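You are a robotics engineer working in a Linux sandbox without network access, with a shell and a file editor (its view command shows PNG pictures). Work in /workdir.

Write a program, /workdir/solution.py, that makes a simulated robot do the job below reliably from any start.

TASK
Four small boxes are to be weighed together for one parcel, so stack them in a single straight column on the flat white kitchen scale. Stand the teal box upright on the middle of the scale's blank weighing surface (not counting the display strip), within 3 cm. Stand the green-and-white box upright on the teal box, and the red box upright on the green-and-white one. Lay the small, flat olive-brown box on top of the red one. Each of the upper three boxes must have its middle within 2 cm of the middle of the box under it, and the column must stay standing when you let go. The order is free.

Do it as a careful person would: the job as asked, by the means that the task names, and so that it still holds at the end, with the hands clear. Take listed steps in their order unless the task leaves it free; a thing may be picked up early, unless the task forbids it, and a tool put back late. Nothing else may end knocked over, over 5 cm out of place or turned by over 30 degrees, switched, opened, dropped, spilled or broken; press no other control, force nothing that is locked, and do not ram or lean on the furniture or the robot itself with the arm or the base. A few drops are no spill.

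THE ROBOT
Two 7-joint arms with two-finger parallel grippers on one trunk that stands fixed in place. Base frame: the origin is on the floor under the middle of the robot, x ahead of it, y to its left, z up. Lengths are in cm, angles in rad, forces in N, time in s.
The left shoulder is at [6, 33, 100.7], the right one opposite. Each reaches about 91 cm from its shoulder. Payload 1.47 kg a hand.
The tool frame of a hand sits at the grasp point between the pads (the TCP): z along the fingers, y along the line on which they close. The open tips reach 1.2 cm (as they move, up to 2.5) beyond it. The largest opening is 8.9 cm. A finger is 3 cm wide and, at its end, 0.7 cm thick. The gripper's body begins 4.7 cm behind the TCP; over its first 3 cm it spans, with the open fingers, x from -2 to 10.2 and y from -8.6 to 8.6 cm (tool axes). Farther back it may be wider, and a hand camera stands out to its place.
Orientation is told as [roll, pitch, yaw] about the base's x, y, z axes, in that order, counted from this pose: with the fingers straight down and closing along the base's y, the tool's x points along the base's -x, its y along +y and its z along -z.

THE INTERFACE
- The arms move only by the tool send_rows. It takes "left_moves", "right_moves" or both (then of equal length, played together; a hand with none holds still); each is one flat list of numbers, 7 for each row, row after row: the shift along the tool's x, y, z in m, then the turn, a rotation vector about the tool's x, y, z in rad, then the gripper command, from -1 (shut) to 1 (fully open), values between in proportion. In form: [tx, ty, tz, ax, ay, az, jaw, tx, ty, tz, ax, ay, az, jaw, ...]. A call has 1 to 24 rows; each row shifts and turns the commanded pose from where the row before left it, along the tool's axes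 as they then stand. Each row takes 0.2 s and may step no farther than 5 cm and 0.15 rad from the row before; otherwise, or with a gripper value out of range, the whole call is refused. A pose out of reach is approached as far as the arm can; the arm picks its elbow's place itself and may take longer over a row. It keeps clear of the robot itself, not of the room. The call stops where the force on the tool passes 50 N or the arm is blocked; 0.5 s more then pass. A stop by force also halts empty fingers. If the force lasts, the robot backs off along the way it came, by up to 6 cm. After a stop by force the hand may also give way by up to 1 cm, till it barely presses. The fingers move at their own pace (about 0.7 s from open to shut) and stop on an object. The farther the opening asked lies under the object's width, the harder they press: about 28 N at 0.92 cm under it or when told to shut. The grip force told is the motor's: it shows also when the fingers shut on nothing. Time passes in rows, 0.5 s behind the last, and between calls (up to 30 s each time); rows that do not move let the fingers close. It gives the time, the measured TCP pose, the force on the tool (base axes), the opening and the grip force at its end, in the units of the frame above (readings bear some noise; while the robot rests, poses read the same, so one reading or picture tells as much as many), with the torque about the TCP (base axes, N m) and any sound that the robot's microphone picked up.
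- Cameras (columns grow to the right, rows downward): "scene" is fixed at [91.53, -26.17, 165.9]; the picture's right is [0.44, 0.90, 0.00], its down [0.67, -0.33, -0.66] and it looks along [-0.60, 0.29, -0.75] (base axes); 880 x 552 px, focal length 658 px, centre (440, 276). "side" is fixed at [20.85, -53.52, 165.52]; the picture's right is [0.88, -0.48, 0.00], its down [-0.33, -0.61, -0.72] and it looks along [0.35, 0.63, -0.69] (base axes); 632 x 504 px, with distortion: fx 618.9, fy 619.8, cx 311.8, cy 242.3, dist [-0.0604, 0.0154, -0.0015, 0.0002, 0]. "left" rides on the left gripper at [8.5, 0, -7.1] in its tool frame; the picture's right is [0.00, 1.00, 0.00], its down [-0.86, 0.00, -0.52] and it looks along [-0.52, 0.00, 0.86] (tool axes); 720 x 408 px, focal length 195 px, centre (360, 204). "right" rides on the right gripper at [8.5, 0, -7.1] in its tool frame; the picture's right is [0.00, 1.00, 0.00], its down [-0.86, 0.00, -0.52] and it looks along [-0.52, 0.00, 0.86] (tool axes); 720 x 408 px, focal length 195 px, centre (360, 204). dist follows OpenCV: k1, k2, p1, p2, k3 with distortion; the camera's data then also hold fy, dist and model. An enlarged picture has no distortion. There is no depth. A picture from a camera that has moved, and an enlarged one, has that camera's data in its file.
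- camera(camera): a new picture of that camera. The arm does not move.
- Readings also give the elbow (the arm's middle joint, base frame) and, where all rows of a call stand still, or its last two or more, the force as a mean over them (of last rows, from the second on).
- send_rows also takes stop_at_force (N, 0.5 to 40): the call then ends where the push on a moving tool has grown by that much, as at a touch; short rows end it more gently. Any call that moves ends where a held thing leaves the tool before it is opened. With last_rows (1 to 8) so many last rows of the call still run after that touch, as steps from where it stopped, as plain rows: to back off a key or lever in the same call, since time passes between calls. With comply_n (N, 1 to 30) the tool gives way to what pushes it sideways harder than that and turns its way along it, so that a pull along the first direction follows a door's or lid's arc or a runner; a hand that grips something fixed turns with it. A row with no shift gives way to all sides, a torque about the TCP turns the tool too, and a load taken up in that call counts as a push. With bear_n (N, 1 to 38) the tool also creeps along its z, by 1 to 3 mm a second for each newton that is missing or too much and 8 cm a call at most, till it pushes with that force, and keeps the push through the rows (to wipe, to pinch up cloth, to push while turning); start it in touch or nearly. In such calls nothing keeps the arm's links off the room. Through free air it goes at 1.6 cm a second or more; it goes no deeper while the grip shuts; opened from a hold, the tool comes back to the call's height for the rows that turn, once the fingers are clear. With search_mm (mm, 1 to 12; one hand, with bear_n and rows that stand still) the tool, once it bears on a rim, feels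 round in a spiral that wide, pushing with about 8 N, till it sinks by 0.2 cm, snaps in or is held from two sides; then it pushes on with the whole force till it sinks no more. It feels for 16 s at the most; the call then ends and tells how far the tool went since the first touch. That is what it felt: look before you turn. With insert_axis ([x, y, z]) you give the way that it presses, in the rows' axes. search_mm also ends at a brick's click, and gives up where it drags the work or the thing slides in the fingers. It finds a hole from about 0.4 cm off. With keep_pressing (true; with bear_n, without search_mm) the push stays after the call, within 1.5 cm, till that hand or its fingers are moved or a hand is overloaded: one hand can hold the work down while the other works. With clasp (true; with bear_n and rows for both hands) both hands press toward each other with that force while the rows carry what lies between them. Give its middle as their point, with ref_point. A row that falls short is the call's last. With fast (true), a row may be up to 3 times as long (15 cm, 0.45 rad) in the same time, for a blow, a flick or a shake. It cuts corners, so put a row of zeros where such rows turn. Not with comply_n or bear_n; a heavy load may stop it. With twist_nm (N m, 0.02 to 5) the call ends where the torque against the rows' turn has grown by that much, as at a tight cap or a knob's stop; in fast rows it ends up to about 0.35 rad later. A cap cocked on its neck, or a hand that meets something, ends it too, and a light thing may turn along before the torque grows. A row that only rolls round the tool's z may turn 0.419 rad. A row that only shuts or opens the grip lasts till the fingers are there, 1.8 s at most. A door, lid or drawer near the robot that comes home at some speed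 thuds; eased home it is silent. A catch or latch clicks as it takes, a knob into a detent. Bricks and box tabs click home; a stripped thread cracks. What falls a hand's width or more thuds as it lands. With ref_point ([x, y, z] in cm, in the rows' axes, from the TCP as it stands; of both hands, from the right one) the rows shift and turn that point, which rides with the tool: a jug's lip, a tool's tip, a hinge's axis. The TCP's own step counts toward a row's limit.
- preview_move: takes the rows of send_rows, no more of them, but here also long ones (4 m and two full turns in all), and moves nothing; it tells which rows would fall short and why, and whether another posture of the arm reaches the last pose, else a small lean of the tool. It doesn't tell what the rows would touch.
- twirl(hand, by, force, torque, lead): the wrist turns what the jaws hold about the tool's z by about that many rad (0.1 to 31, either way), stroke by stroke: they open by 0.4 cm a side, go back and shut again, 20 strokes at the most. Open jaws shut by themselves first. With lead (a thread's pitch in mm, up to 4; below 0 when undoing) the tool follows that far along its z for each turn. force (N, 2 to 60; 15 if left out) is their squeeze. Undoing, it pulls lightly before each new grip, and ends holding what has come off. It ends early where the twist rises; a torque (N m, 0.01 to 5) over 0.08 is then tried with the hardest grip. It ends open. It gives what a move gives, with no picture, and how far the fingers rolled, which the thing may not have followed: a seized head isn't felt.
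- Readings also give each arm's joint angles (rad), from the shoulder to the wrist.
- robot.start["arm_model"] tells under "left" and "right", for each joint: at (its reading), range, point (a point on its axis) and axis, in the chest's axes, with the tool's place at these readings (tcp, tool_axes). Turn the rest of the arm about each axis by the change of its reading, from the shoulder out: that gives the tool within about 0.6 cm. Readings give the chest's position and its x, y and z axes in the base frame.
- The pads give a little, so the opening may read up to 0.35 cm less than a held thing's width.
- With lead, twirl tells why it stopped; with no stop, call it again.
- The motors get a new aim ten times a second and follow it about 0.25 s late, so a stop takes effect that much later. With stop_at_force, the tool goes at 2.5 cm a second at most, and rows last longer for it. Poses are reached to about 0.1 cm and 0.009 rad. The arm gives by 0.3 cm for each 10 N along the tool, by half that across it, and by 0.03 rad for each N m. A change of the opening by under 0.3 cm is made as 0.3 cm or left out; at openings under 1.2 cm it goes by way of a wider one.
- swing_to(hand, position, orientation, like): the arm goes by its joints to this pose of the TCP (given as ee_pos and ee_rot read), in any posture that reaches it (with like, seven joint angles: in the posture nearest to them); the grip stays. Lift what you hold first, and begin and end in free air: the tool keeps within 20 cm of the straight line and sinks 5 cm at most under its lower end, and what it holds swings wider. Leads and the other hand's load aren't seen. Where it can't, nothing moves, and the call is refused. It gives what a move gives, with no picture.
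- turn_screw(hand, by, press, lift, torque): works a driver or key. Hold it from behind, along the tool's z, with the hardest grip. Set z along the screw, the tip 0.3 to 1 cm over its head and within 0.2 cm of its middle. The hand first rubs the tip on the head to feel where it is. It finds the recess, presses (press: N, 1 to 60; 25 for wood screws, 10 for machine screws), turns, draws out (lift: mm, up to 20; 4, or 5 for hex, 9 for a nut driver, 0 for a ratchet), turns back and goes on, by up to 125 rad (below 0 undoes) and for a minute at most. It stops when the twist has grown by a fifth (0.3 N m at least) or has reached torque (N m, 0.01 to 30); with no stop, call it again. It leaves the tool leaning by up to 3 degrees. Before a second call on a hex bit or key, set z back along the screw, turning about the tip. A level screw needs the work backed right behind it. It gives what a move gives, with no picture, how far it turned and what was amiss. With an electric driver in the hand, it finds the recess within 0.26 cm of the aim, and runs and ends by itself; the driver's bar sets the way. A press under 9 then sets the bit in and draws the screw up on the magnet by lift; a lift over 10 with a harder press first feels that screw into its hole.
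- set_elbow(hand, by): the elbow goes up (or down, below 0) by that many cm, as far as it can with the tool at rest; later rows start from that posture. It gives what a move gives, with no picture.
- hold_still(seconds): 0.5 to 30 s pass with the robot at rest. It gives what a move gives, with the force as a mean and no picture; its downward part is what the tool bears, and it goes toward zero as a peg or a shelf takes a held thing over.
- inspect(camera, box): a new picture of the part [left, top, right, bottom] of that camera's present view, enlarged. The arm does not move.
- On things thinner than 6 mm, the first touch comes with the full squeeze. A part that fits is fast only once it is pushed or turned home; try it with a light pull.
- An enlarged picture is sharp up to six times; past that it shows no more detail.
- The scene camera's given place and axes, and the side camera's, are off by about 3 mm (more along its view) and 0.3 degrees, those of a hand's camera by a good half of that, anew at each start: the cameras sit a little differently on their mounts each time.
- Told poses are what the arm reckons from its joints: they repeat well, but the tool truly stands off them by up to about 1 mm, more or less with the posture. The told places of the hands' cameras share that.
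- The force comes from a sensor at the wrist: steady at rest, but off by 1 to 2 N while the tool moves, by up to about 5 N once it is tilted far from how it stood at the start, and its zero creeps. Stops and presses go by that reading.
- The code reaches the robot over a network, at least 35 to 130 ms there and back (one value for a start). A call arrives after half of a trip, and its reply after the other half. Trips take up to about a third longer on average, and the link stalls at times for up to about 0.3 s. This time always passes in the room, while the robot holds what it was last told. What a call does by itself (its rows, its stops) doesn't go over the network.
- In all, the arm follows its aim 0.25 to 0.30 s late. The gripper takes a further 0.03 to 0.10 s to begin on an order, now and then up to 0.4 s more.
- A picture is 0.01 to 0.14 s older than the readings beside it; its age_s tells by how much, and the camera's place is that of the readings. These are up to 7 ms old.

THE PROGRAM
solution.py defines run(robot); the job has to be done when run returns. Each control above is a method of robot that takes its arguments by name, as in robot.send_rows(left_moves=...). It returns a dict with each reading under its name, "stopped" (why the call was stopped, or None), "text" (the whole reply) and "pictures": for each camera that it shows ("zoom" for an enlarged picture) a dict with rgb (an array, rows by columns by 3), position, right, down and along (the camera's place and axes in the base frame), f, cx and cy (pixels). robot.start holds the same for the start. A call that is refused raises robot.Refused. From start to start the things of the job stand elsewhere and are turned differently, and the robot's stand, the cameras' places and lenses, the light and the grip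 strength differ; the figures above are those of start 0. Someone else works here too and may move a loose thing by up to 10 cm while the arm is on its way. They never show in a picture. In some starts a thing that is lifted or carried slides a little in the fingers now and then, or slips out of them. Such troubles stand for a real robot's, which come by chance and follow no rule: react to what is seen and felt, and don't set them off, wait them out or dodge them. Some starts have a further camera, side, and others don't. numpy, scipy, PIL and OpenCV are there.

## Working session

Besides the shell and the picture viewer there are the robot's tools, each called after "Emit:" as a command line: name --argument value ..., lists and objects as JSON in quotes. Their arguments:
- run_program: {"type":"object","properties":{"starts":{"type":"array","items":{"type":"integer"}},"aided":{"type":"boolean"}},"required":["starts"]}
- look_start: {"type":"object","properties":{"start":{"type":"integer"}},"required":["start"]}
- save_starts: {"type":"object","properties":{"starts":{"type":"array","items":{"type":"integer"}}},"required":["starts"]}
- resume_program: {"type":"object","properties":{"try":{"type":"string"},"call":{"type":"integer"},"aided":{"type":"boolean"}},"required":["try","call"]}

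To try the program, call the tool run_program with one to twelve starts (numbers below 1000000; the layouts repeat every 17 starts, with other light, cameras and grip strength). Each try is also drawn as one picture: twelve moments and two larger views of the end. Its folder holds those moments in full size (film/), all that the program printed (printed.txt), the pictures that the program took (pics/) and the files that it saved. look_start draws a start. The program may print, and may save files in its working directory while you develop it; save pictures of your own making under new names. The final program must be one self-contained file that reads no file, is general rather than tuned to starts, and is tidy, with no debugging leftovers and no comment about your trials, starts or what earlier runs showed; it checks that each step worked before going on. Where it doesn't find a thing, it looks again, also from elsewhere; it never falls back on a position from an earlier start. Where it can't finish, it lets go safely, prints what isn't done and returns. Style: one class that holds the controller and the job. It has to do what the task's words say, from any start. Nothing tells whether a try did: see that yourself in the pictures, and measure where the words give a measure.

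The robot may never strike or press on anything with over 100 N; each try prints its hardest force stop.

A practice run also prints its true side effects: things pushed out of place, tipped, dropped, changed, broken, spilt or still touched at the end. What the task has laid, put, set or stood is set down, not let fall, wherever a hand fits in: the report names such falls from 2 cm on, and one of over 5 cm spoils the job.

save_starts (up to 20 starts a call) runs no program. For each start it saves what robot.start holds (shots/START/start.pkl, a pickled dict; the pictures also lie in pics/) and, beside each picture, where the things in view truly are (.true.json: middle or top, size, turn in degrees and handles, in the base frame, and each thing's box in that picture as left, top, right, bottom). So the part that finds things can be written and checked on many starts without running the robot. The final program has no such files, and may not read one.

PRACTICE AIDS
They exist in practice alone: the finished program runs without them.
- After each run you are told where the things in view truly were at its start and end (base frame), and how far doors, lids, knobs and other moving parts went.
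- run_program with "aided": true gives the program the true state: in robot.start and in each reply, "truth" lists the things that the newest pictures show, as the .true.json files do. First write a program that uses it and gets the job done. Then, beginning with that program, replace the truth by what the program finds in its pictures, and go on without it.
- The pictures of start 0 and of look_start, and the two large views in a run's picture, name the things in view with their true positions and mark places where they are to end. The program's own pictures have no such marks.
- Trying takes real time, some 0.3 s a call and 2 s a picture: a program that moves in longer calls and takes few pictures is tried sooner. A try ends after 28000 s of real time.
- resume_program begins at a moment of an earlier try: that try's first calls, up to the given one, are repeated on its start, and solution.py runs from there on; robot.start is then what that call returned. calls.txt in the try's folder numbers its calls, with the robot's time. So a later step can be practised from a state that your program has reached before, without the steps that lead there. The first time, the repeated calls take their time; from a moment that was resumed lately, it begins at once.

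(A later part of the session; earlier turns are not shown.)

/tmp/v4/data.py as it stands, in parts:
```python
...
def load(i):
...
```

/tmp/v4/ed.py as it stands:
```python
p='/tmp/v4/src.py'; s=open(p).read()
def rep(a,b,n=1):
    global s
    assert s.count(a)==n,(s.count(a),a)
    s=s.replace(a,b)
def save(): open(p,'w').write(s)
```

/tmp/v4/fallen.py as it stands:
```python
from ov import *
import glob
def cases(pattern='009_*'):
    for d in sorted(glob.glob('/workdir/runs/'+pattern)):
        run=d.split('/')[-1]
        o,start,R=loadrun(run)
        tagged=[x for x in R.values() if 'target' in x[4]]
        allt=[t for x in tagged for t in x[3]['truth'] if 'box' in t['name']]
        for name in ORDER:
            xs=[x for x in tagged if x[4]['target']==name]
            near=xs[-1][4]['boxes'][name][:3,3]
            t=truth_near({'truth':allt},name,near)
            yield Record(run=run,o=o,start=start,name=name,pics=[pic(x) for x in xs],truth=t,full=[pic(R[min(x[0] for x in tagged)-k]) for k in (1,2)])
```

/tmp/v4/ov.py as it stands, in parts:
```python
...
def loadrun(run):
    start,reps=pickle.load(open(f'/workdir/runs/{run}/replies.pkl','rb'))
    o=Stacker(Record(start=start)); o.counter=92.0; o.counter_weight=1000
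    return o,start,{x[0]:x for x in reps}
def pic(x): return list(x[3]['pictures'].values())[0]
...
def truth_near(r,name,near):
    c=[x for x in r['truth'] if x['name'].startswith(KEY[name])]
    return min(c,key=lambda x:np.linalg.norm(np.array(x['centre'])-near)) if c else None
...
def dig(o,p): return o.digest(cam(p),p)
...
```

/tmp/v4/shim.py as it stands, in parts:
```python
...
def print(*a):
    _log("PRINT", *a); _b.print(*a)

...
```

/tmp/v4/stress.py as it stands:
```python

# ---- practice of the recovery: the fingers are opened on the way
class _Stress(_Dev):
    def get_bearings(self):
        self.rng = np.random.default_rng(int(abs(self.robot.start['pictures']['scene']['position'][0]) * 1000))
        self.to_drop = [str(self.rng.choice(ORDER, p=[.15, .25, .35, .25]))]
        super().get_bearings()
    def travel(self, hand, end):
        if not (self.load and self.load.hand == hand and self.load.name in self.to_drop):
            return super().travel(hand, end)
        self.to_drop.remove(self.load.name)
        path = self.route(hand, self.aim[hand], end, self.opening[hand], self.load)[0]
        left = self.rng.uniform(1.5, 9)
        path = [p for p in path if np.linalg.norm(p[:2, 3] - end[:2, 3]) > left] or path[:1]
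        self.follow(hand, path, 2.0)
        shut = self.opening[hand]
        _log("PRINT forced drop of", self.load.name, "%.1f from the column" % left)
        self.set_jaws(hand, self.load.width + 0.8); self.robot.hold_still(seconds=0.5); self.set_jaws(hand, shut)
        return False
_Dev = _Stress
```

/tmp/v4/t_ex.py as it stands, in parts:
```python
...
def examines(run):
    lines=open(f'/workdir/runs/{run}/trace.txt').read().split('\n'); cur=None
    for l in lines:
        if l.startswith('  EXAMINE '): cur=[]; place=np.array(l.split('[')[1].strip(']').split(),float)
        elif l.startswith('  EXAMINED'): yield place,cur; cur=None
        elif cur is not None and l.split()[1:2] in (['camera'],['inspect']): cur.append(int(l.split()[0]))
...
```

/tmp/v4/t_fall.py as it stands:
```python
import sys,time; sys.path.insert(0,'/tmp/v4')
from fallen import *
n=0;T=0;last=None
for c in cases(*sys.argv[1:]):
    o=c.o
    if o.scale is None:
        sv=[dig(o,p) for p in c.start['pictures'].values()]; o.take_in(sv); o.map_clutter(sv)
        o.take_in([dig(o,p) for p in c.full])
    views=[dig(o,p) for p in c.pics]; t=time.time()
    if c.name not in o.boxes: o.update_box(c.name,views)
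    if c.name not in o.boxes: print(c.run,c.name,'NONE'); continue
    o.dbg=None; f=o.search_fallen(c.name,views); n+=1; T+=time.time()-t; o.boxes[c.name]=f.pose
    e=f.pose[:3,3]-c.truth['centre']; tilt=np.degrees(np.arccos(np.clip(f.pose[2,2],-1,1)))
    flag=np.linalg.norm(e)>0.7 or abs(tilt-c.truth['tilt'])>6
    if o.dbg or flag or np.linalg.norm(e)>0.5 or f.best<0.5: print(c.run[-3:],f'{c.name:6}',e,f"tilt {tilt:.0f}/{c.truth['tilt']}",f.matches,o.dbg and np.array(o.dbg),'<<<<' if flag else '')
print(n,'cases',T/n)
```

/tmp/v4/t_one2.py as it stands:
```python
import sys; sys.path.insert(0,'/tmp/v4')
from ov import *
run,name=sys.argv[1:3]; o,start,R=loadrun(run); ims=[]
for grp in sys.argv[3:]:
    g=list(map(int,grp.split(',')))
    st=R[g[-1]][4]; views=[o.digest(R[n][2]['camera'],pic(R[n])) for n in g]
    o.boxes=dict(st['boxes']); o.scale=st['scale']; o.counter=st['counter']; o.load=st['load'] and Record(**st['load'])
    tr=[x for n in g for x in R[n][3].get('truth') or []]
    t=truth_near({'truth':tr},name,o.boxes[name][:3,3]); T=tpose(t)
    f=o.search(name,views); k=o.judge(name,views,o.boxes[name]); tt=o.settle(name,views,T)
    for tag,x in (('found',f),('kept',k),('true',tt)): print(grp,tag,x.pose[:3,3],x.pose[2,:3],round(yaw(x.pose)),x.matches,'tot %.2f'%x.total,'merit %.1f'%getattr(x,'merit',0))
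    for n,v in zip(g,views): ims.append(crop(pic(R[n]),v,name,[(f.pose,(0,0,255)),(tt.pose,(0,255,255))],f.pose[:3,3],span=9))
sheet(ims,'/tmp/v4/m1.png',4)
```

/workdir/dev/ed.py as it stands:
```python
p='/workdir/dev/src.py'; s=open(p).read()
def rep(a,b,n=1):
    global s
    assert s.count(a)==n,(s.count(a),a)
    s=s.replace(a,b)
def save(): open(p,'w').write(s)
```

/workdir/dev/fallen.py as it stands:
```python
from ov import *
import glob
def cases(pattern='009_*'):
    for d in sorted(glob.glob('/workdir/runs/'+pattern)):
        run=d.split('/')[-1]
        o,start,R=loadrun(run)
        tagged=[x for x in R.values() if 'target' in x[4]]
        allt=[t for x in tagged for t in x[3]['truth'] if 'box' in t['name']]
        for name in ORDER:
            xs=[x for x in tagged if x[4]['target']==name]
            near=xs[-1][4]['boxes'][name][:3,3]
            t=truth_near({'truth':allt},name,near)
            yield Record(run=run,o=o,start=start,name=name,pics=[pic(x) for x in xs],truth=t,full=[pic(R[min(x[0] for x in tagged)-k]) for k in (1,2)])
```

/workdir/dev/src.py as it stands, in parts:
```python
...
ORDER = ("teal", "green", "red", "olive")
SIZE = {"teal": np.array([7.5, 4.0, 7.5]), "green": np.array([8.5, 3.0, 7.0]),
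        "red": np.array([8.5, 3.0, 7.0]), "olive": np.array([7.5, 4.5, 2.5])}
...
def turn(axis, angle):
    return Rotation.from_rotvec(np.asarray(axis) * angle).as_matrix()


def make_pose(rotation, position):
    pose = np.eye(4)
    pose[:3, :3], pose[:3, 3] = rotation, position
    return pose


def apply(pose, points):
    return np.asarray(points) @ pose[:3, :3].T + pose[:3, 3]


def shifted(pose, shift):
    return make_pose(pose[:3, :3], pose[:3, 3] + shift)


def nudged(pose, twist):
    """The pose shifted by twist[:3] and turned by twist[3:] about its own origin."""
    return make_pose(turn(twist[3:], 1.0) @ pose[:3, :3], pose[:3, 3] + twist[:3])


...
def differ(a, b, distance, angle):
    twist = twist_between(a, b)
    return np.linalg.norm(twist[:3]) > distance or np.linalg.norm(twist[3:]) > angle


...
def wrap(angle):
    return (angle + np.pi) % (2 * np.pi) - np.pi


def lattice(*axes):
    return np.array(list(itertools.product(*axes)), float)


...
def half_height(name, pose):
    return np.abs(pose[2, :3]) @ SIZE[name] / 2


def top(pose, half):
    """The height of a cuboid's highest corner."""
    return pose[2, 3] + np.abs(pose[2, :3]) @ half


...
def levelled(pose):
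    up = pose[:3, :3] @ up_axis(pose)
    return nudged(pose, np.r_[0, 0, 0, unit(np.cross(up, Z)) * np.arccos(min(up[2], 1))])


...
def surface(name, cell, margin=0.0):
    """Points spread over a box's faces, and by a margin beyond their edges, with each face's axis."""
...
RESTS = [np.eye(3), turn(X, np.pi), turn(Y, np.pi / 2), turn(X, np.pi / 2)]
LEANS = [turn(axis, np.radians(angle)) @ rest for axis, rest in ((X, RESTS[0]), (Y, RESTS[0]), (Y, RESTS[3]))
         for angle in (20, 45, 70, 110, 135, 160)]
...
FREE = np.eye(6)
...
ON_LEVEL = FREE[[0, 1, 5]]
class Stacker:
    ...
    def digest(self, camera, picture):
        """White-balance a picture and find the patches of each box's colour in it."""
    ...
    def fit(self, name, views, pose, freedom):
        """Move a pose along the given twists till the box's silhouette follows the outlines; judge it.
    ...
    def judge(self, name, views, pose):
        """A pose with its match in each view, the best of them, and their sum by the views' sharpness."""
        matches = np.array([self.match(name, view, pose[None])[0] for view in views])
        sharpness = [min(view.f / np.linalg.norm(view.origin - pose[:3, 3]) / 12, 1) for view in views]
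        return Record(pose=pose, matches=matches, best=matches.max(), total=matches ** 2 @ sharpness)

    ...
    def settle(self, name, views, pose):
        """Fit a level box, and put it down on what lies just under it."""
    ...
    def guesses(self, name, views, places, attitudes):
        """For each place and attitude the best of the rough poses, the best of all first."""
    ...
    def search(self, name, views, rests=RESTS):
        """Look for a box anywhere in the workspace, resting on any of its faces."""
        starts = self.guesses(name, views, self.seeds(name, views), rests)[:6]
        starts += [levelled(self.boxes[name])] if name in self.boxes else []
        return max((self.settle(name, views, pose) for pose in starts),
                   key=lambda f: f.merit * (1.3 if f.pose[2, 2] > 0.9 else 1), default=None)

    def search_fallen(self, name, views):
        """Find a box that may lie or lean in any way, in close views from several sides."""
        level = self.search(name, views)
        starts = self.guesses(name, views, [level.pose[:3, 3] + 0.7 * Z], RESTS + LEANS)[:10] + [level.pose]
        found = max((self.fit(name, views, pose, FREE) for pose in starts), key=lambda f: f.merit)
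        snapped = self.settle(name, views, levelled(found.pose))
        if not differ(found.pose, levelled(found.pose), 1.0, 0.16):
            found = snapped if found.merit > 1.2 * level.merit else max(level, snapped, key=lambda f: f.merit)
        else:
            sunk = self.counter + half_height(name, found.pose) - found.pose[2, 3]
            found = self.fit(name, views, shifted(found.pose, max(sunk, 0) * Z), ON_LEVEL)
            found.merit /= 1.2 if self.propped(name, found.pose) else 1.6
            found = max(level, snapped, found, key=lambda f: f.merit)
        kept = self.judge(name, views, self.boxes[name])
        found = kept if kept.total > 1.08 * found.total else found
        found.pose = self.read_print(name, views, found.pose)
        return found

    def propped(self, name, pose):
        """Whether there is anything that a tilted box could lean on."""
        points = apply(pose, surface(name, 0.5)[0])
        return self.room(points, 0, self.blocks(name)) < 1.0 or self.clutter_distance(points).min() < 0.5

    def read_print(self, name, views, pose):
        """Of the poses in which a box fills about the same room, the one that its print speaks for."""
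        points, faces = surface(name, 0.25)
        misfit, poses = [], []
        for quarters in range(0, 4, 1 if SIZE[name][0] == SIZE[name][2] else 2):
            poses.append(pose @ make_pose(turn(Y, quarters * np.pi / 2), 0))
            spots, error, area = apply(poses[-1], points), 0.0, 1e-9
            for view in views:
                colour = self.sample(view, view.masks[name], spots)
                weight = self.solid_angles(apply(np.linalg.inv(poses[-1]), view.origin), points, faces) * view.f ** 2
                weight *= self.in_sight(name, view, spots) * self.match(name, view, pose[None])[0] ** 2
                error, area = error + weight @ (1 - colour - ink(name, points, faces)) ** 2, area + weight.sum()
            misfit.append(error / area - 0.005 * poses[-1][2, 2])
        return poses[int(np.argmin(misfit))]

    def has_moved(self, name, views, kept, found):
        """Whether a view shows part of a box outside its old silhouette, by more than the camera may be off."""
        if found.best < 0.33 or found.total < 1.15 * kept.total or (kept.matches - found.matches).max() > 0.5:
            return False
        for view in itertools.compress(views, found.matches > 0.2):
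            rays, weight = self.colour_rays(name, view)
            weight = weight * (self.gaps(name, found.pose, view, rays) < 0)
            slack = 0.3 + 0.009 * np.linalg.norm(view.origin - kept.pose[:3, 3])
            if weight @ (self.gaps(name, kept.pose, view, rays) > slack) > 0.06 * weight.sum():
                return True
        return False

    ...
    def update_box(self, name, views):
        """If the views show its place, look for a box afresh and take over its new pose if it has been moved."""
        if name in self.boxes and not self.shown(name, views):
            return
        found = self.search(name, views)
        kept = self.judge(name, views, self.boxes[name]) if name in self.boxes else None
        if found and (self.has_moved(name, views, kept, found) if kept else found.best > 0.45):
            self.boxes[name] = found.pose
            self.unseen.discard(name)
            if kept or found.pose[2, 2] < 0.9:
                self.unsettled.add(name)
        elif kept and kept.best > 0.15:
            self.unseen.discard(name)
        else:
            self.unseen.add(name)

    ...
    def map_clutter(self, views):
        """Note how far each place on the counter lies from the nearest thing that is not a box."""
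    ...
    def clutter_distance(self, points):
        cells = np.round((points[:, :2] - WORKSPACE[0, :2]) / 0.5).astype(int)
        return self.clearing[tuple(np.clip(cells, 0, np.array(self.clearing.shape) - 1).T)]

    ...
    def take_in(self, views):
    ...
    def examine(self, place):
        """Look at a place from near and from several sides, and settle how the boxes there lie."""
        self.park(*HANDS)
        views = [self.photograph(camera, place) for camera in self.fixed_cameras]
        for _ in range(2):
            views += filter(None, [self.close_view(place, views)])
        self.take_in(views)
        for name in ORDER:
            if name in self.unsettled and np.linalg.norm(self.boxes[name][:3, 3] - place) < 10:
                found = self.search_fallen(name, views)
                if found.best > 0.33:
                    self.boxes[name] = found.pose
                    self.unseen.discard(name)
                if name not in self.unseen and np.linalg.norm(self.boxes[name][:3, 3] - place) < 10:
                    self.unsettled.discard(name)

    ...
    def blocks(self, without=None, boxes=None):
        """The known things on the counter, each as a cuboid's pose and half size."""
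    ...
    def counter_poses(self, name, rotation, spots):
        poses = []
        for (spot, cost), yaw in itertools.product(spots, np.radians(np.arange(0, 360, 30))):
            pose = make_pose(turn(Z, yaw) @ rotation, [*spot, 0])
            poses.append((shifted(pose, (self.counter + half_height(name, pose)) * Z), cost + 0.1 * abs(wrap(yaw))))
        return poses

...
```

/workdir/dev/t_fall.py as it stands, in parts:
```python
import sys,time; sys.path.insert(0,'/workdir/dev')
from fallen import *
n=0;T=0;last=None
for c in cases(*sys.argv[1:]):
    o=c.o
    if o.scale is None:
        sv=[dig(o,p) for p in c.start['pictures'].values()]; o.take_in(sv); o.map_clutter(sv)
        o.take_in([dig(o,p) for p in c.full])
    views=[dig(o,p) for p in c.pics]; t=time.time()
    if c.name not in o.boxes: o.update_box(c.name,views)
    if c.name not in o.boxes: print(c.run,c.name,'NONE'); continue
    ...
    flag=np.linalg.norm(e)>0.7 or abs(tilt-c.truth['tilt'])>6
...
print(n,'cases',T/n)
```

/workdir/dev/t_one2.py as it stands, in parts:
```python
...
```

```bash
cd /workdir && cat > dev/t_lean3.py <<'EOF'
import sys,glob; sys.path.insert(0,'/workdir/dev')
from ov import *
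from t_ex import examines
from fallen import cases
tl=lambda p:np.degrees(np.arccos(np.clip(p[2,2],-1,1)))
def study(tag,o,name,views,t):
    if not t: return
    f=o.search_fallen(name,views); level=o.settle(name,views,levelled(f.pose)); fs=[]
    for k in range(3):
      ax=level.pose[:3,k]
      if abs(ax[2])>.5: continue
      for sg in (1,-1):
        p=nudged(level.pose,np.r_[0,0,0,ax*sg*.27]); p=shifted(p,(o.counter+half_height(name,p)-p[2,3])*Z)
        fs.append(o.fit(name,views,p,ON_LEVEL))
    b=max(fs,key=lambda f:f.merit)
    room=o.room(apply(b.pose,surface(name,.5)[0]),0,o.blocks(name))
    if b.merit>0.85*level.merit or t['tilt']%90>3 and t['tilt']%90<87:
        print(tag,name,'true tilt',t['tilt'],'final %.0f'%tl(f.pose),'prop %.0f'%tl(b.pose),'merit ratio %.2f tot ratio %.2f room %.1f'%(b.merit/level.merit,b.total/level.total,room),'err %.1f -> %.1f'%tuple(np.linalg.norm(x.pose[:3,3]-t['centre']) for x in (f,b)),flush=True)
if sys.argv[1]=='a':
  for d in sorted(glob.glob('/workdir/runs/012_*'))+sorted(glob.glob('/workdir/runs/010_*')):
    run=d.split('/')[-1]; o,start,R=loadrun(run)
    sv=[o.digest(*x) for x in start['pictures'].items()]; o.take_in(sv); o.map_clutter(sv)
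    for place,g in examines(run):
        if not g or 'scale' not in R[g[-1]][4]: continue
        st=R[g[-1]][4]; views=[o.digest(R[n][2]['camera'],pic(R[n])) for n in g]
        o.boxes=dict(st['boxes']); o.scale=st['scale']; o.counter=st['counter']; o.load=None; o.take_in(views)
        for name in ORDER:
            if np.linalg.norm(o.boxes[name][:3,3]-place)<10:
                study((run,g[0]),o,name,views,truth_near({'truth':[x for n in g for x in R[n][3].get('truth') or []]},name,o.boxes[name][:3,3]))
else:
  for c in cases():
    o=c.o
    if o.scale is None:
        sv=[dig(o,p) for p in c.start['pictures'].values()]; o.take_in(sv); o.map_clutter(sv); o.take_in([dig(o,p) for p in c.full])
    views=[dig(o,p) for p in c.pics]
    study(c.run,o,c.name,views,c.truth); o.boxes[c.name]=o.search_fallen(c.name,views).pose
EOF
(python3 dev/t_lean3.py a > /tmp/f1.txt 2>&1 & python3 dev/t_lean3.py b > /tmp/f2.txt 2>&1; wait); cat /tmp/f1.txt /tmp/f2.txt
```

```text
('012_start200', 74) teal true tilt 0 final 0 prop 15 merit ratio 0.87 tot ratio 0.83 room -0.9 err 0.1 -> 2.0
('012_start203', 26) teal true tilt 23 final 23 prop 15 merit ratio 1.66 tot ratio 1.36 room -0.9 err 0.2 -> 1.1
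('012_start204', 74) teal true tilt 0 final 0 prop 15 merit ratio 1.00 tot ratio 1.25 room -0.9 err 0.5 -> 2.1
('012_start204', 100) teal true tilt 0 final 0 prop 15 merit ratio 1.08 tot ratio 0.85 room -1.5 err 0.7 -> 2.4
('012_start205', 77) red true tilt 104 final 90 prop 105 merit ratio 1.24 tot ratio 1.10 room 0.0 err 0.1 -> 0.4
('012_start205', 118) red true tilt 106 final 90 prop 105 merit ratio 1.35 tot ratio 1.20 room 0.0 err 1.2 -> 0.3
('012_start205', 129) teal true tilt 0 final 0 prop 15 merit ratio 1.27 tot ratio 1.11 room -1.2 err 0.7 -> 1.8
('012_start205', 129) olive true tilt 0 final 97 prop 90 merit ratio 1.21 tot ratio 1.31 room -2.0 err 54.3 -> 53.0
('012_start205', 221) red true tilt 107 final 90 prop 105 merit ratio 1.45 tot ratio 1.18 room 0.2 err 1.0 -> 0.6
('012_start205', 232) olive true tilt 0 final 88 prop 90 merit ratio 1.41 tot ratio 1.40 room -2.0 err 53.8 -> 53.4
('012_start205', 280) red true tilt 107 final 90 prop 105 merit ratio 1.70 tot ratio 1.29 room 0.0 err 0.2 -> 0.3
('012_start207', 88) teal true tilt 0 final 0 prop 15 merit ratio 1.04 tot ratio 0.89 room -0.9 err 0.4 -> 2.2
('010_start4', 100) olive true tilt 0 final 0 prop 15 merit ratio 1.09 tot ratio 1.03 room 22.4 err 0.5 -> 0.5
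('010_start5', 104) teal true tilt 0 final 0 prop 15 merit ratio 3.49 tot ratio 2.58 room -0.9 err 1.3 -> 1.5
('010_start5', 104) red true tilt 90 final 90 prop 75 merit ratio 0.93 tot ratio 0.89 room -0.9 err 0.2 -> 1.1
('010_start5', 128) teal true tilt 0 final 0 prop 15 merit ratio 1.16 tot ratio 1.05 room -0.9 err 1.0 -> 2.0
('010_start5', 172) teal true tilt 0 final 0 prop 15 merit ratio 0.86 tot ratio 0.96 room -1.2 err 0.2 -> 1.8
('010_start5', 172) red true tilt 90 final 90 prop 75 merit ratio 0.95 tot ratio 0.97 room -0.9 err 0.2 -> 1.1
('010_start5', 172) olive true tilt 0 final 90 prop 90 merit ratio 10.35 tot ratio 8.50 room -2.0 err 35.9 -> 36.0
('010_start5', 407) teal true tilt 90 final 90 prop 90 merit ratio 0.93 tot ratio 0.94 room -0.9 err 0.2 -> 1.1
('010_start5', 445) teal true tilt 90 final 90 prop 90 merit ratio 0.97 tot ratio 0.97 room -0.9 err 0.2 -> 1.2
009_start101 teal true tilt 0 final 0 prop 15 merit ratio 0.91 tot ratio 1.09 room 3.2 err 0.1 -> 0.9
009_start101 green true tilt 22 final 22 prop 15 merit ratio 1.81 tot ratio 1.18 room -0.4 err 0.1 -> 0.5
009_start101 red true tilt 22 final 90 prop 75 merit ratio 0.73 tot ratio 0.99 room 0.2 err 9.1 -> 8.6
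009_start103 teal true tilt 16 final 0 prop 15 merit ratio 1.11 tot ratio 1.03 room -0.2 err 1.0 -> 0.3
009_start103 olive true tilt 0 final 0 prop 15 merit ratio 0.94 tot ratio 1.02 room 0.0 err 0.3 -> 0.7
009_start104 olive true tilt 16 final 18 prop 15 merit ratio 1.22 tot ratio 1.06 room -0.0 err 0.3 -> 0.2
009_start105 teal true tilt 90 final 90 prop 90 merit ratio 1.46 tot ratio 1.17 room -0.2 err 0.2 -> 0.3
009_start105 red true tilt 90 final 90 prop 75 merit ratio 0.88 tot ratio 0.97 room -0.9 err 0.3 -> 1.0
009_start105 olive true tilt 0 final 76 prop 90 merit ratio 1.08 tot ratio 0.95 room -1.5 err 1.8 -> 2.1
009_start106 teal true tilt 14 final 10 prop 15 merit ratio 1.26 tot ratio 0.88 room -0.8 err 0.5 -> 1.9
009_start106 red true tilt 90 final 90 prop 75 merit ratio 1.00 tot ratio 1.05 room -0.9 err 0.2 -> 1.0
009_start107 olive true tilt 0 final 0 prop 15 merit ratio 1.15 tot ratio 0.88 room -0.9 err 0.3 -> 1.3
009_start108 red true tilt 0 final 0 prop 15 merit ratio 0.86 tot ratio 0.91 room 4.0 err 0.1 -> 0.4
009_start109 teal true tilt 105 final 108 prop 105 merit ratio 1.31 tot ratio 0.99 room -1.2 err 0.5 -> 0.5
009_start109 green true tilt 105 final 105 prop 105 merit ratio 1.37 tot ratio 1.22 room -0.4 err 0.3 -> 0.3
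009_start109 olive true tilt 15 final 17 prop 15 merit ratio 0.80 tot ratio 0.52 room -1.9 err 0.6 -> 5.0
009_start111 green true tilt 90 final 90 prop 105 merit ratio 0.94 tot ratio 0.97 room -0.9 err 0.1 -> 1.0
009_start111 red true tilt 96 final 90 prop 105 merit ratio 0.88 tot ratio 0.86 room -0.9 err 0.3 -> 1.2
009_start112 teal true tilt 90 final 90 prop 90 merit ratio 0.85 tot ratio 0.96 room 0.9 err 0.3 -> 1.0
009_start112 green true tilt 45 final 45 prop 105 merit ratio 3.02 tot ratio 1.67 room -0.7 err 0.2 -> 0.6
```

```bash
cd /workdir && python3 - <<'EOF'
import sys; sys.path.insert(0,'dev')
from ed import *
a=s.index('    def search_fallen('); b=s.index('    def read_print(')
rep(s[a:b],'''    def search_fallen(self, name, views):
        """Find a box that may lie or lean in any way, in close views from several sides."""
        level = self.search(name, views)
        starts = self.guesses(name, views, [level.pose[:3, 3] + 0.7 * Z], RESTS + LEANS)[:10] + [level.pose]
        free = max((self.fit(name, views, pose, FREE) for pose in starts), key=lambda f: f.merit)
        snapped = self.settle(name, views, levelled(free.pose))
        options = [snapped, *self.propped_fits(name, views, level.pose)]
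        if differ(free.pose, levelled(free.pose), 1.0, 0.16):
            leaning = self.fit(name, views, shifted(free.pose, max(self.sunk(name, free.pose), 0) * Z), ON_LEVEL)
            points = apply(leaning.pose, surface(name, 0.5)[0])
            supported = self.room(points, 0, self.blocks(name)) < 1.0 or self.clutter_distance(points).min() < 0.5
            leaning.merit /= 1.2 if supported else 1.6
            options += [level, leaning]
        elif free.merit < 1.2 * level.merit:
            options.append(level)
        found, kept = max(options, key=lambda f: f.merit), self.judge(name, views, self.boxes[name])
        found = kept if kept.total > 1.08 * found.total else found
        found.pose = self.read_print(name, views, found.pose)
        return found

    def sunk(self, name, pose):
        """How far a box at this pose would reach under the counter's top."""
        return self.counter + half_height(name, pose) - pose[2, 3]

    def propped_fits(self, name, views, pose):
        """Fits of a box that has one edge on the counter and the opposite one on something low, like the scale."""
        for axis in np.r_[pose[:3, :3].T, -pose[:3, :3].T]:
            if abs(axis[2]) < 0.5:
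                tilted = nudged(pose, np.r_[0, 0, 0, 0.27 * axis])
                found = self.fit(name, views, shifted(tilted, self.sunk(name, tilted) * Z), ON_LEVEL)
                found.merit /= 1.08
                if abs(self.room(apply(found.pose, surface(name, 0.5)[0]), 0, self.blocks(name))) < 0.35:
                    yield found

''')
rep('''            pose = make_pose(turn(Z, yaw) @ rotation, [*spot, 0])
            poses.append((shifted(pose, (self.counter + half_height(name, pose)) * Z), cost + 0.1 * abs(wrap(yaw))))
''','''            pose = make_pose(turn(Z, yaw) @ rotation, [*spot, 0])
            poses.append((shifted(pose, self.sunk(name, pose) * Z), cost + 0.1 * abs(wrap(yaw))))
''')
save()
EOF
(python3 dev/t_fall.py > /tmp/f1.txt 2>&1 & python3 dev/t_ex2.py runs/012_start20* > /tmp/f2.txt 2>&1; wait); cat /tmp/f1.txt; awk '{print $1,$2,$3,$4,$5,$6,$7}' /tmp/f2.txt > /tmp/a; sed 's/.*found/found/; s/\[.*\]//' /tmp/f2.txt | paste /tmp/a -
```

```text
101 red    [ 7.16  4.41 -3.4 ] tilt 90/22 [0.76 0.92 0.82 0.9 ] None <<<<
105 olive  [-0.34 -0.26  1.76] tilt 76/0 [0.59 0.92 0.19 0.99] None <<<<
109 olive  [-0.11  0.2  -0.55] tilt 17/15 [0.9  0.9  0.89 0.9 ] None 
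111 red    [ 0.18  0.19 -0.05] tilt 90/96 [0.59 0.73 0.55 0.84] None <<<<
48 cases 1.3528516193230946
start200 15 teal same kept 0.13/ 0	found 0.10/ 0 2.97   ratio 1.01 tilt 0
start200 74 teal same kept 0.39/ 0	found 0.14/ 0 2.04   ratio 1.03 tilt 0
start200 74 green new kept 0.09/ 0	found 0.09/ 0 1.34   ratio 1.00 tilt 90
start201 15 teal same kept 0.24/ 0	found 0.28/ 0 2.26   ratio 0.98 tilt 0
start201 97 teal same kept 0.11/ 0	found 0.43/ 0 1.51   ratio 1.01 tilt 0
start201 97 red same kept 0.76/ 0	found 0.06/ 0 2.05   ratio 1.12 tilt 90
start201 108 teal same kept 0.43/ 0	found 0.38/ 0 1.43   ratio 0.96 tilt 0
start201 108 green same kept 0.04/ 0	found 0.07/ 0 2.37   ratio 0.99 tilt 0
start202 74 teal same kept 0.54/ 0	found 0.54/ 0 1.42   ratio 1.00 tilt 0
start202 74 green same kept 0.39/ 0	found 0.03/ 0 2.47   ratio 1.19 tilt 0
start202 74 red same kept 0.28/ 0	found 0.44/ 0 2.85   ratio 0.98 tilt 0
start202 157 red same kept 0.10/ 0	found 0.06/ 0 3.01   ratio 1.01 tilt 0
start202 207 teal same kept 0.21/ 0	found 0.16/ 0 2.74   ratio 1.00 tilt 0
start203 26 teal same kept 1.31/23 2.02	found 0.09/ 0 3.07  moved ratio 1.52 tilt 23
start203 26 green same kept 0.38/ 0	found 0.18/ 0 2.92   ratio 0.99 tilt 0
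start204 74 teal same kept 0.42/ 0	found 0.42/ 0 1.32   ratio 1.00 tilt 0
start204 74 green same kept 0.02/ 0	found 0.27/ 0 2.65   ratio 1.03 tilt 0
start204 74 red same kept 0.87/ 0	found 0.12/ 0 2.08   ratio 1.31 tilt 0
start204 100 teal same kept 1.31/ 0	found 0.66/ 0 1.04   ratio 1.52 tilt 0
start204 100 green same kept 0.22/ 0	found 0.16/ 0 2.74   ratio 0.99 tilt 0
start204 100 red same kept 0.13/ 0	found 0.24/ 0 2.05   ratio 1.00 tilt 0
start204 147 teal same kept 0.20/ 0	found 0.34/ 0 2.60   ratio 1.05 tilt 0
start204 147 red same kept 0.13/ 0	found 0.23/ 0 3.17   ratio 1.00 tilt 0
start204 172 teal same kept 0.39/ 0	found 0.33/ 0 2.78   ratio 1.15 tilt 0
start204 172 red same kept 0.13/ 0	found 0.22/ 0 3.24   ratio 1.00 tilt 0
start205 77 red new kept 0.08/14 2.26	found 0.05/ 1 2.49   ratio 1.10 tilt 104
start205 88 teal same kept 0.21/ 0	found 0.66/ 0 1.45   ratio 1.13 tilt 0
start205 88 green same kept 0.21/ 0	found 0.23/ 0 2.05   ratio 1.01 tilt 0
start205 118 red same kept 0.29/16 1.99	found 0.20/ 1 2.37   ratio 1.19 tilt 106
start205 129 teal same kept 0.66/ 0	found 0.68/ 0 1.48   ratio 1.14 tilt 0
start205 129 green same kept 0.23/ 0	found 0.03/ 0 2.43   ratio 1.05 tilt 0
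start205 129 olive same kept 56.06/90 0.09	found 54.12/97 0.16   ratio 1.75 tilt 0
start205 165 olive same kept 0.41/ 0	found 0.31/ 0 3.36   ratio 1.00 tilt 0
start205 221 red same kept 0.15/17 2.27	found 0.57/ 2 2.26   ratio 0.99 tilt 107
start205 232 teal same kept 0.56/ 0	found 0.52/ 0 1.78   ratio 1.16 tilt 0
start205 232 green same kept 0.03/ 0	found 0.05/ 0 2.39   ratio 1.02 tilt 0
start205 232 olive same kept 54.67/90 0.10	found 53.68/88 0.34   ratio 3.60 tilt 0
start205 270 olive same kept 0.60/ 0	found 0.24/ 0 3.39   ratio 1.06 tilt 0
start205 280 red same kept 0.21/17 1.33	found 0.21/17 1.33   ratio 1.00 tilt 107
start205 344 olive new kept 0.13/ 0	found 0.13/ 0 2.63   ratio 1.00 tilt 0
start206 52 teal same kept 0.10/ 0	found 0.29/ 0 2.12   ratio 1.05 tilt 0
start206 52 green same kept 0.05/ 0	found 0.20/ 0 3.21   ratio 1.07 tilt 0
start207 75 red same kept 0.26/ 0	found 0.16/ 0 2.69   ratio 1.00 tilt 90
start207 88 teal same kept 0.42/ 0	found 0.42/ 0 1.11   ratio 1.00 tilt 0
start207 88 green same kept 0.22/ 0	found 0.13/ 0 2.31   ratio 0.99 tilt 0
```

```bash
cd /workdir && (python3 dev/t_moved.py 012_start20{0,1,2,3,4,5,6,7} > /tmp/f1.txt 2>&1 & python3 dev/t_moved.py 011_start{5,7,8,9,10,11} 012_start20{0,1,2} ns > /tmp/f2.txt 2>&1; wait); cat /tmp/f1.txt; echo; cat /tmp/f2.txt
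```

```text
012_start200 7 teal MOVED  err before 5.2 after 0.1 
012_start200 68 green MOVED  err before 10.8 after 2.3 MISS
012_start200 74 green MOVED  err before 2.3 after 0.3 
012_start200 116 checks
012_start201 7 teal MOVED  err before 5.7 after 0.3 
012_start201 92 red MOVED  err before 5.4 after 0.8 
012_start201 120 checks
012_start202 69 red MOVED  err before 2.5 after 0.5 
012_start202 198 teal MOVED  err before 8.6 after 0.4 
012_start202 139 checks
012_start203 20 teal MOVED  err before 2.5 after 1.2 
012_start203 26 teal kept  err before 1.4 after 1.4 MISS
012_start203 60 checks
012_start204 87 teal kept  err before 1.3 after 1.3 MISS
012_start204 95 teal kept  err before 1.3 after 1.3 MISS
012_start204 100 teal kept  err before 1.3 after 1.3 MISS
012_start204 113 teal kept  err before 1.3 after 1.3 MISS
012_start204 123 teal kept  err before 1.3 after 1.3 MISS
012_start204 132 teal kept  err before 1.3 after 1.3 MISS
012_start204 139 teal MOVED  err before 1.3 after 0.3 
012_start204 151 checks
012_start205 35 green MOVED  err before 0.9 after 0.5 
012_start205 72 red MOVED  err before 8.0 after 0.9 
012_start205 113 red kept  err before 1.1 after 1.1 
012_start205 118 red kept  err before 1.1 after 1.1 
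012_start205 129 red kept  err before 1.2 after 1.2 
012_start205 129 olive kept  err before 56.1 after 56.1 MISS
012_start205 141 red kept  err before 1.2 after 1.2 
012_start205 141 olive MOVED  err before 56.1 after 0.4 
012_start205 151 red kept  err before 1.2 after 1.2 
012_start205 160 red kept  err before 1.2 after 1.2 
012_start205 165 red kept  err before 1.2 after 1.2 
012_start205 178 red kept  err before 1.2 after 1.2 
012_start205 188 red kept  err before 1.1 after 1.1 
012_start205 196 red kept  err before 1.1 after 1.1 
012_start205 205 red kept  err before 1.1 after 1.1 
012_start205 232 red kept  err before 1.3 after 1.3 MISS
012_start205 232 olive kept  err before 54.8 after 54.8 MISS
012_start205 245 red kept  err before 1.3 after 1.3 MISS
012_start205 245 olive kept  err before 53.8 after 53.8 MISS
012_start205 255 red kept  err before 1.3 after 1.3 MISS
012_start205 264 red MOVED  err before 1.3 after 0.2 
012_start205 344 olive MOVED  err before 5.6 after 0.1 
012_start205 178 checks
012_start206 60 checks
012_start207 69 red MOVED  err before 8.3 after 0.3 
012_start207 101 teal kept  err before 1.2 after 1.2 
012_start207 97 checks

011_start5 48 checks
011_start7 48 checks
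011_start8 48 checks
011_start9 83 olive MOVED  err before 7.3 after 0.8 
011_start9 115 olive MOVED  err before 1.0 after 0.1 
011_start9 72 checks
011_start10 8 teal MOVED  err before 6.0 after 1.5 MISS
011_start10 60 checks
011_start11 48 checks
012_start200 7 teal MOVED  err before 5.2 after 0.2 
012_start200 28 olive kept unseen err before 0.4 after 0.4 
012_start200 38 olive kept unseen err before 0.4 after 0.4 
012_start200 46 olive kept unseen err before 0.4 after 0.4 
012_start200 68 green MOVED  err before 10.8 after 0.5 
012_start200 68 olive kept unseen err before 0.4 after 0.4 
012_start200 74 green MOVED  err before 2.3 after 2.2 MISS
012_start200 114 teal kept unseen err before 0.2 after 0.2 
012_start200 114 olive kept unseen err before 0.4 after 0.4 
012_start200 236 olive kept unseen err before 0.4 after 0.4 
012_start200 116 checks
012_start201 7 teal MOVED  err before 5.7 after 0.2 
012_start201 92 red MOVED  err before 5.4 after 0.8 
012_start201 164 teal kept unseen err before 0.5 after 0.5 
012_start201 217 olive MOVED  err before 0.6 after 46.5 FALSE
012_start201 120 checks
012_start202 69 red MOVED  err before 2.5 after 0.4 
012_start202 143 green kept unseen err before 0.4 after 0.4 
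012_start202 143 olive kept unseen err before 0.6 after 0.6 
012_start202 151 green kept unseen err before 0.4 after 0.4 
012_start202 151 olive kept unseen err before 0.6 after 0.6 
012_start202 172 teal kept unseen err before 0.3 after 0.3 
012_start202 172 green kept unseen err before 0.4 after 0.4 
012_start202 172 olive kept unseen err before 0.6 after 0.6 
012_start202 198 teal MOVED  err before 8.6 after 0.3 
012_start202 139 checks
```

```bash
cd /workdir && python3 - <<'EOF'
import sys; sys.path.insert(0,'dev')
from ed import *
rep('''        if found.best < 0.33 or found.total < 1.15 * kept.total or (kept.matches - found.matches).max() > 0.5:
            return False
''','')
rep('''> 0.06 * weight.sum():
                return True
''','''> 0.06 * weight.sum():
                return found.total > 1.15 * kept.total
''')
rep('''    def has_moved(self''','''    def credible(self, name, found):
        """Whether a fit is good enough to be the box itself, and not print on another thing."""
        points = apply(found.pose, lattice(*[np.linspace(-0.4, 0.4, 5)] * 3) * SIZE[name])
        return found.best > 0.33 and np.mean(self.room(points[:, None], 0, self.blocks(name)) < 0) < 0.2

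    def has_moved(self''')
rep('''        if found and (self.has_moved(name, views, kept, found) if kept else found.best > 0.45):
''','''        news = found and (self.has_moved(name, views, kept, found) if kept else found.best > 0.45)
        if news and self.credible(name, found):
''')
rep('''                if found.best > 0.33:
                    self.boxes[name] = found.pose
''','''                if self.credible(name, found):
                    self.boxes[name] = found.pose
''')
save()
EOF
python3 - <<'EOF'
import sys; sys.path.insert(0,'/workdir/dev')
from ov import *
for run,g,ns in (('012_start201',[217,218],1),('012_start205',[118,119,122,126],0),('012_start205',[221,222,226,229],0)):
    o,start,R=loadrun(run); st=R[g[-1]][4]; views=[o.digest(R[n][2]['camera'],pic(R[n])) for n in g]
    o.boxes=dict(st['boxes']); o.scale=st['scale']; o.counter=st['counter']; o.load=st['load'] and Record(**st['load'])
    f=o.search('olive',views); points = apply(f.pose, lattice(*[np.linspace(-0.4, 0.4, 5)] * 3) * SIZE['olive'])
    print(f.pose[:3,3],f.matches,f.merit,np.mean(o.room(points[:, None], 0, o.blocks('olive')) < 0),o.load and o.load.name,{k:v[:3,3] for k,v in o.boxes.items()})
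EOF
python3 dev/t_one2.py 012_start201 olive 217,218
```

```text
[ 49.05 -21.23  96.09] [0.65 0.31] 0.7994359790513044 0.4 None {'teal': array([ 49.85, -18.95,  97.59]), 'green': array([ 49.77, -18.88, 104.84]), 'red': array([52.2 , -0.04, 95.54]), 'olive': array([37.58, 24.28, 93.29])}
[ 54.22 -11.69  95.88] [0.26 0.24 0.07 0.52] 1.2017117567950801 0.4 None {'teal': array([55.64, -9.75, 97.38]), 'green': array([ 55.59,  -8.78, 104.63]), 'red': array([63.12,  4.23, 93.33]), 'olive': array([43.09, 43.57, 93.08])}
[ 55.27 -10.01  97.47] [0.24 0.26 0.47 0.05] 1.2862374840965112 0.8 None {'teal': array([55.64, -9.75, 97.47]), 'green': array([ 55.68,  -9.68, 104.72]), 'red': array([63.29,  4.31, 93.42]), 'olive': array([42.51, 43.08, 93.17])}
217,218 found [ 49.05 -21.23  96.09] [0. 1. 0.] 76 [0.65 0.31] tot 0.27 merit 0.8
217,218 kept [37.58 24.28 93.29] [0. 0. 1.] 89 [0.02 0.27] tot 0.05 merit 0.0
217,218 true [37.6  24.07 93.29] [0. 0. 1.] -93 [0.04 0.27] tot 0.05 merit 0.3
```

View /workdir/dev/m1.png

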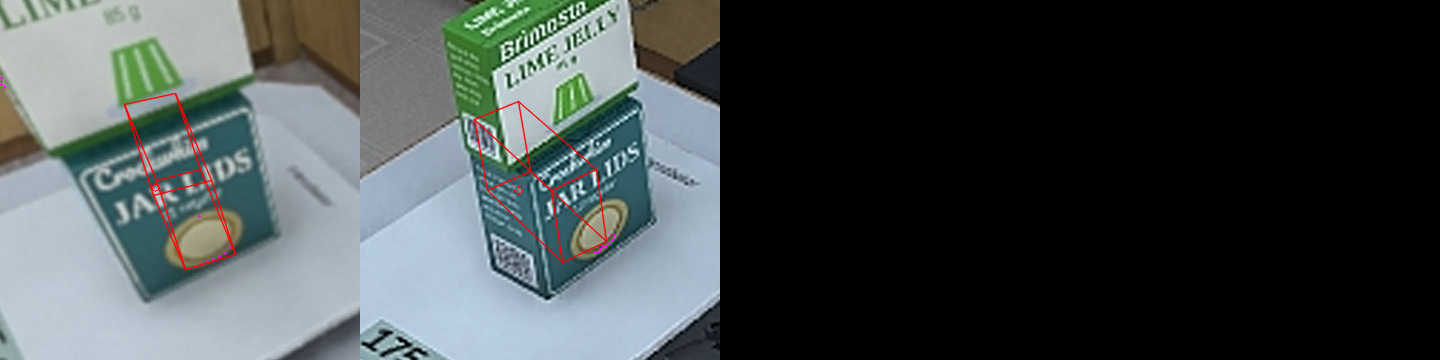

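```bash
cd /workdir && python3 dev/t_fall.py && cat dev/src.py dev/shim.py dev/stress.py > solution.py && python3 -m py_compile solution.py
```

```text
101 red    [ 7.16  4.41 -3.4 ] tilt 90/22 [0.76 0.92 0.82 0.9 ] None <<<<
105 olive  [-0.34 -0.26  1.76] tilt 76/0 [0.59 0.92 0.19 0.99] None <<<<
109 olive  [-0.11  0.2  -0.55] tilt 17/15 [0.9  0.9  0.89 0.9 ] None 
111 red    [ 0.18  0.19 -0.05] tilt 90/96 [0.59 0.73 0.55 0.84] None <<<<
48 cases 1.3132894535859425
```

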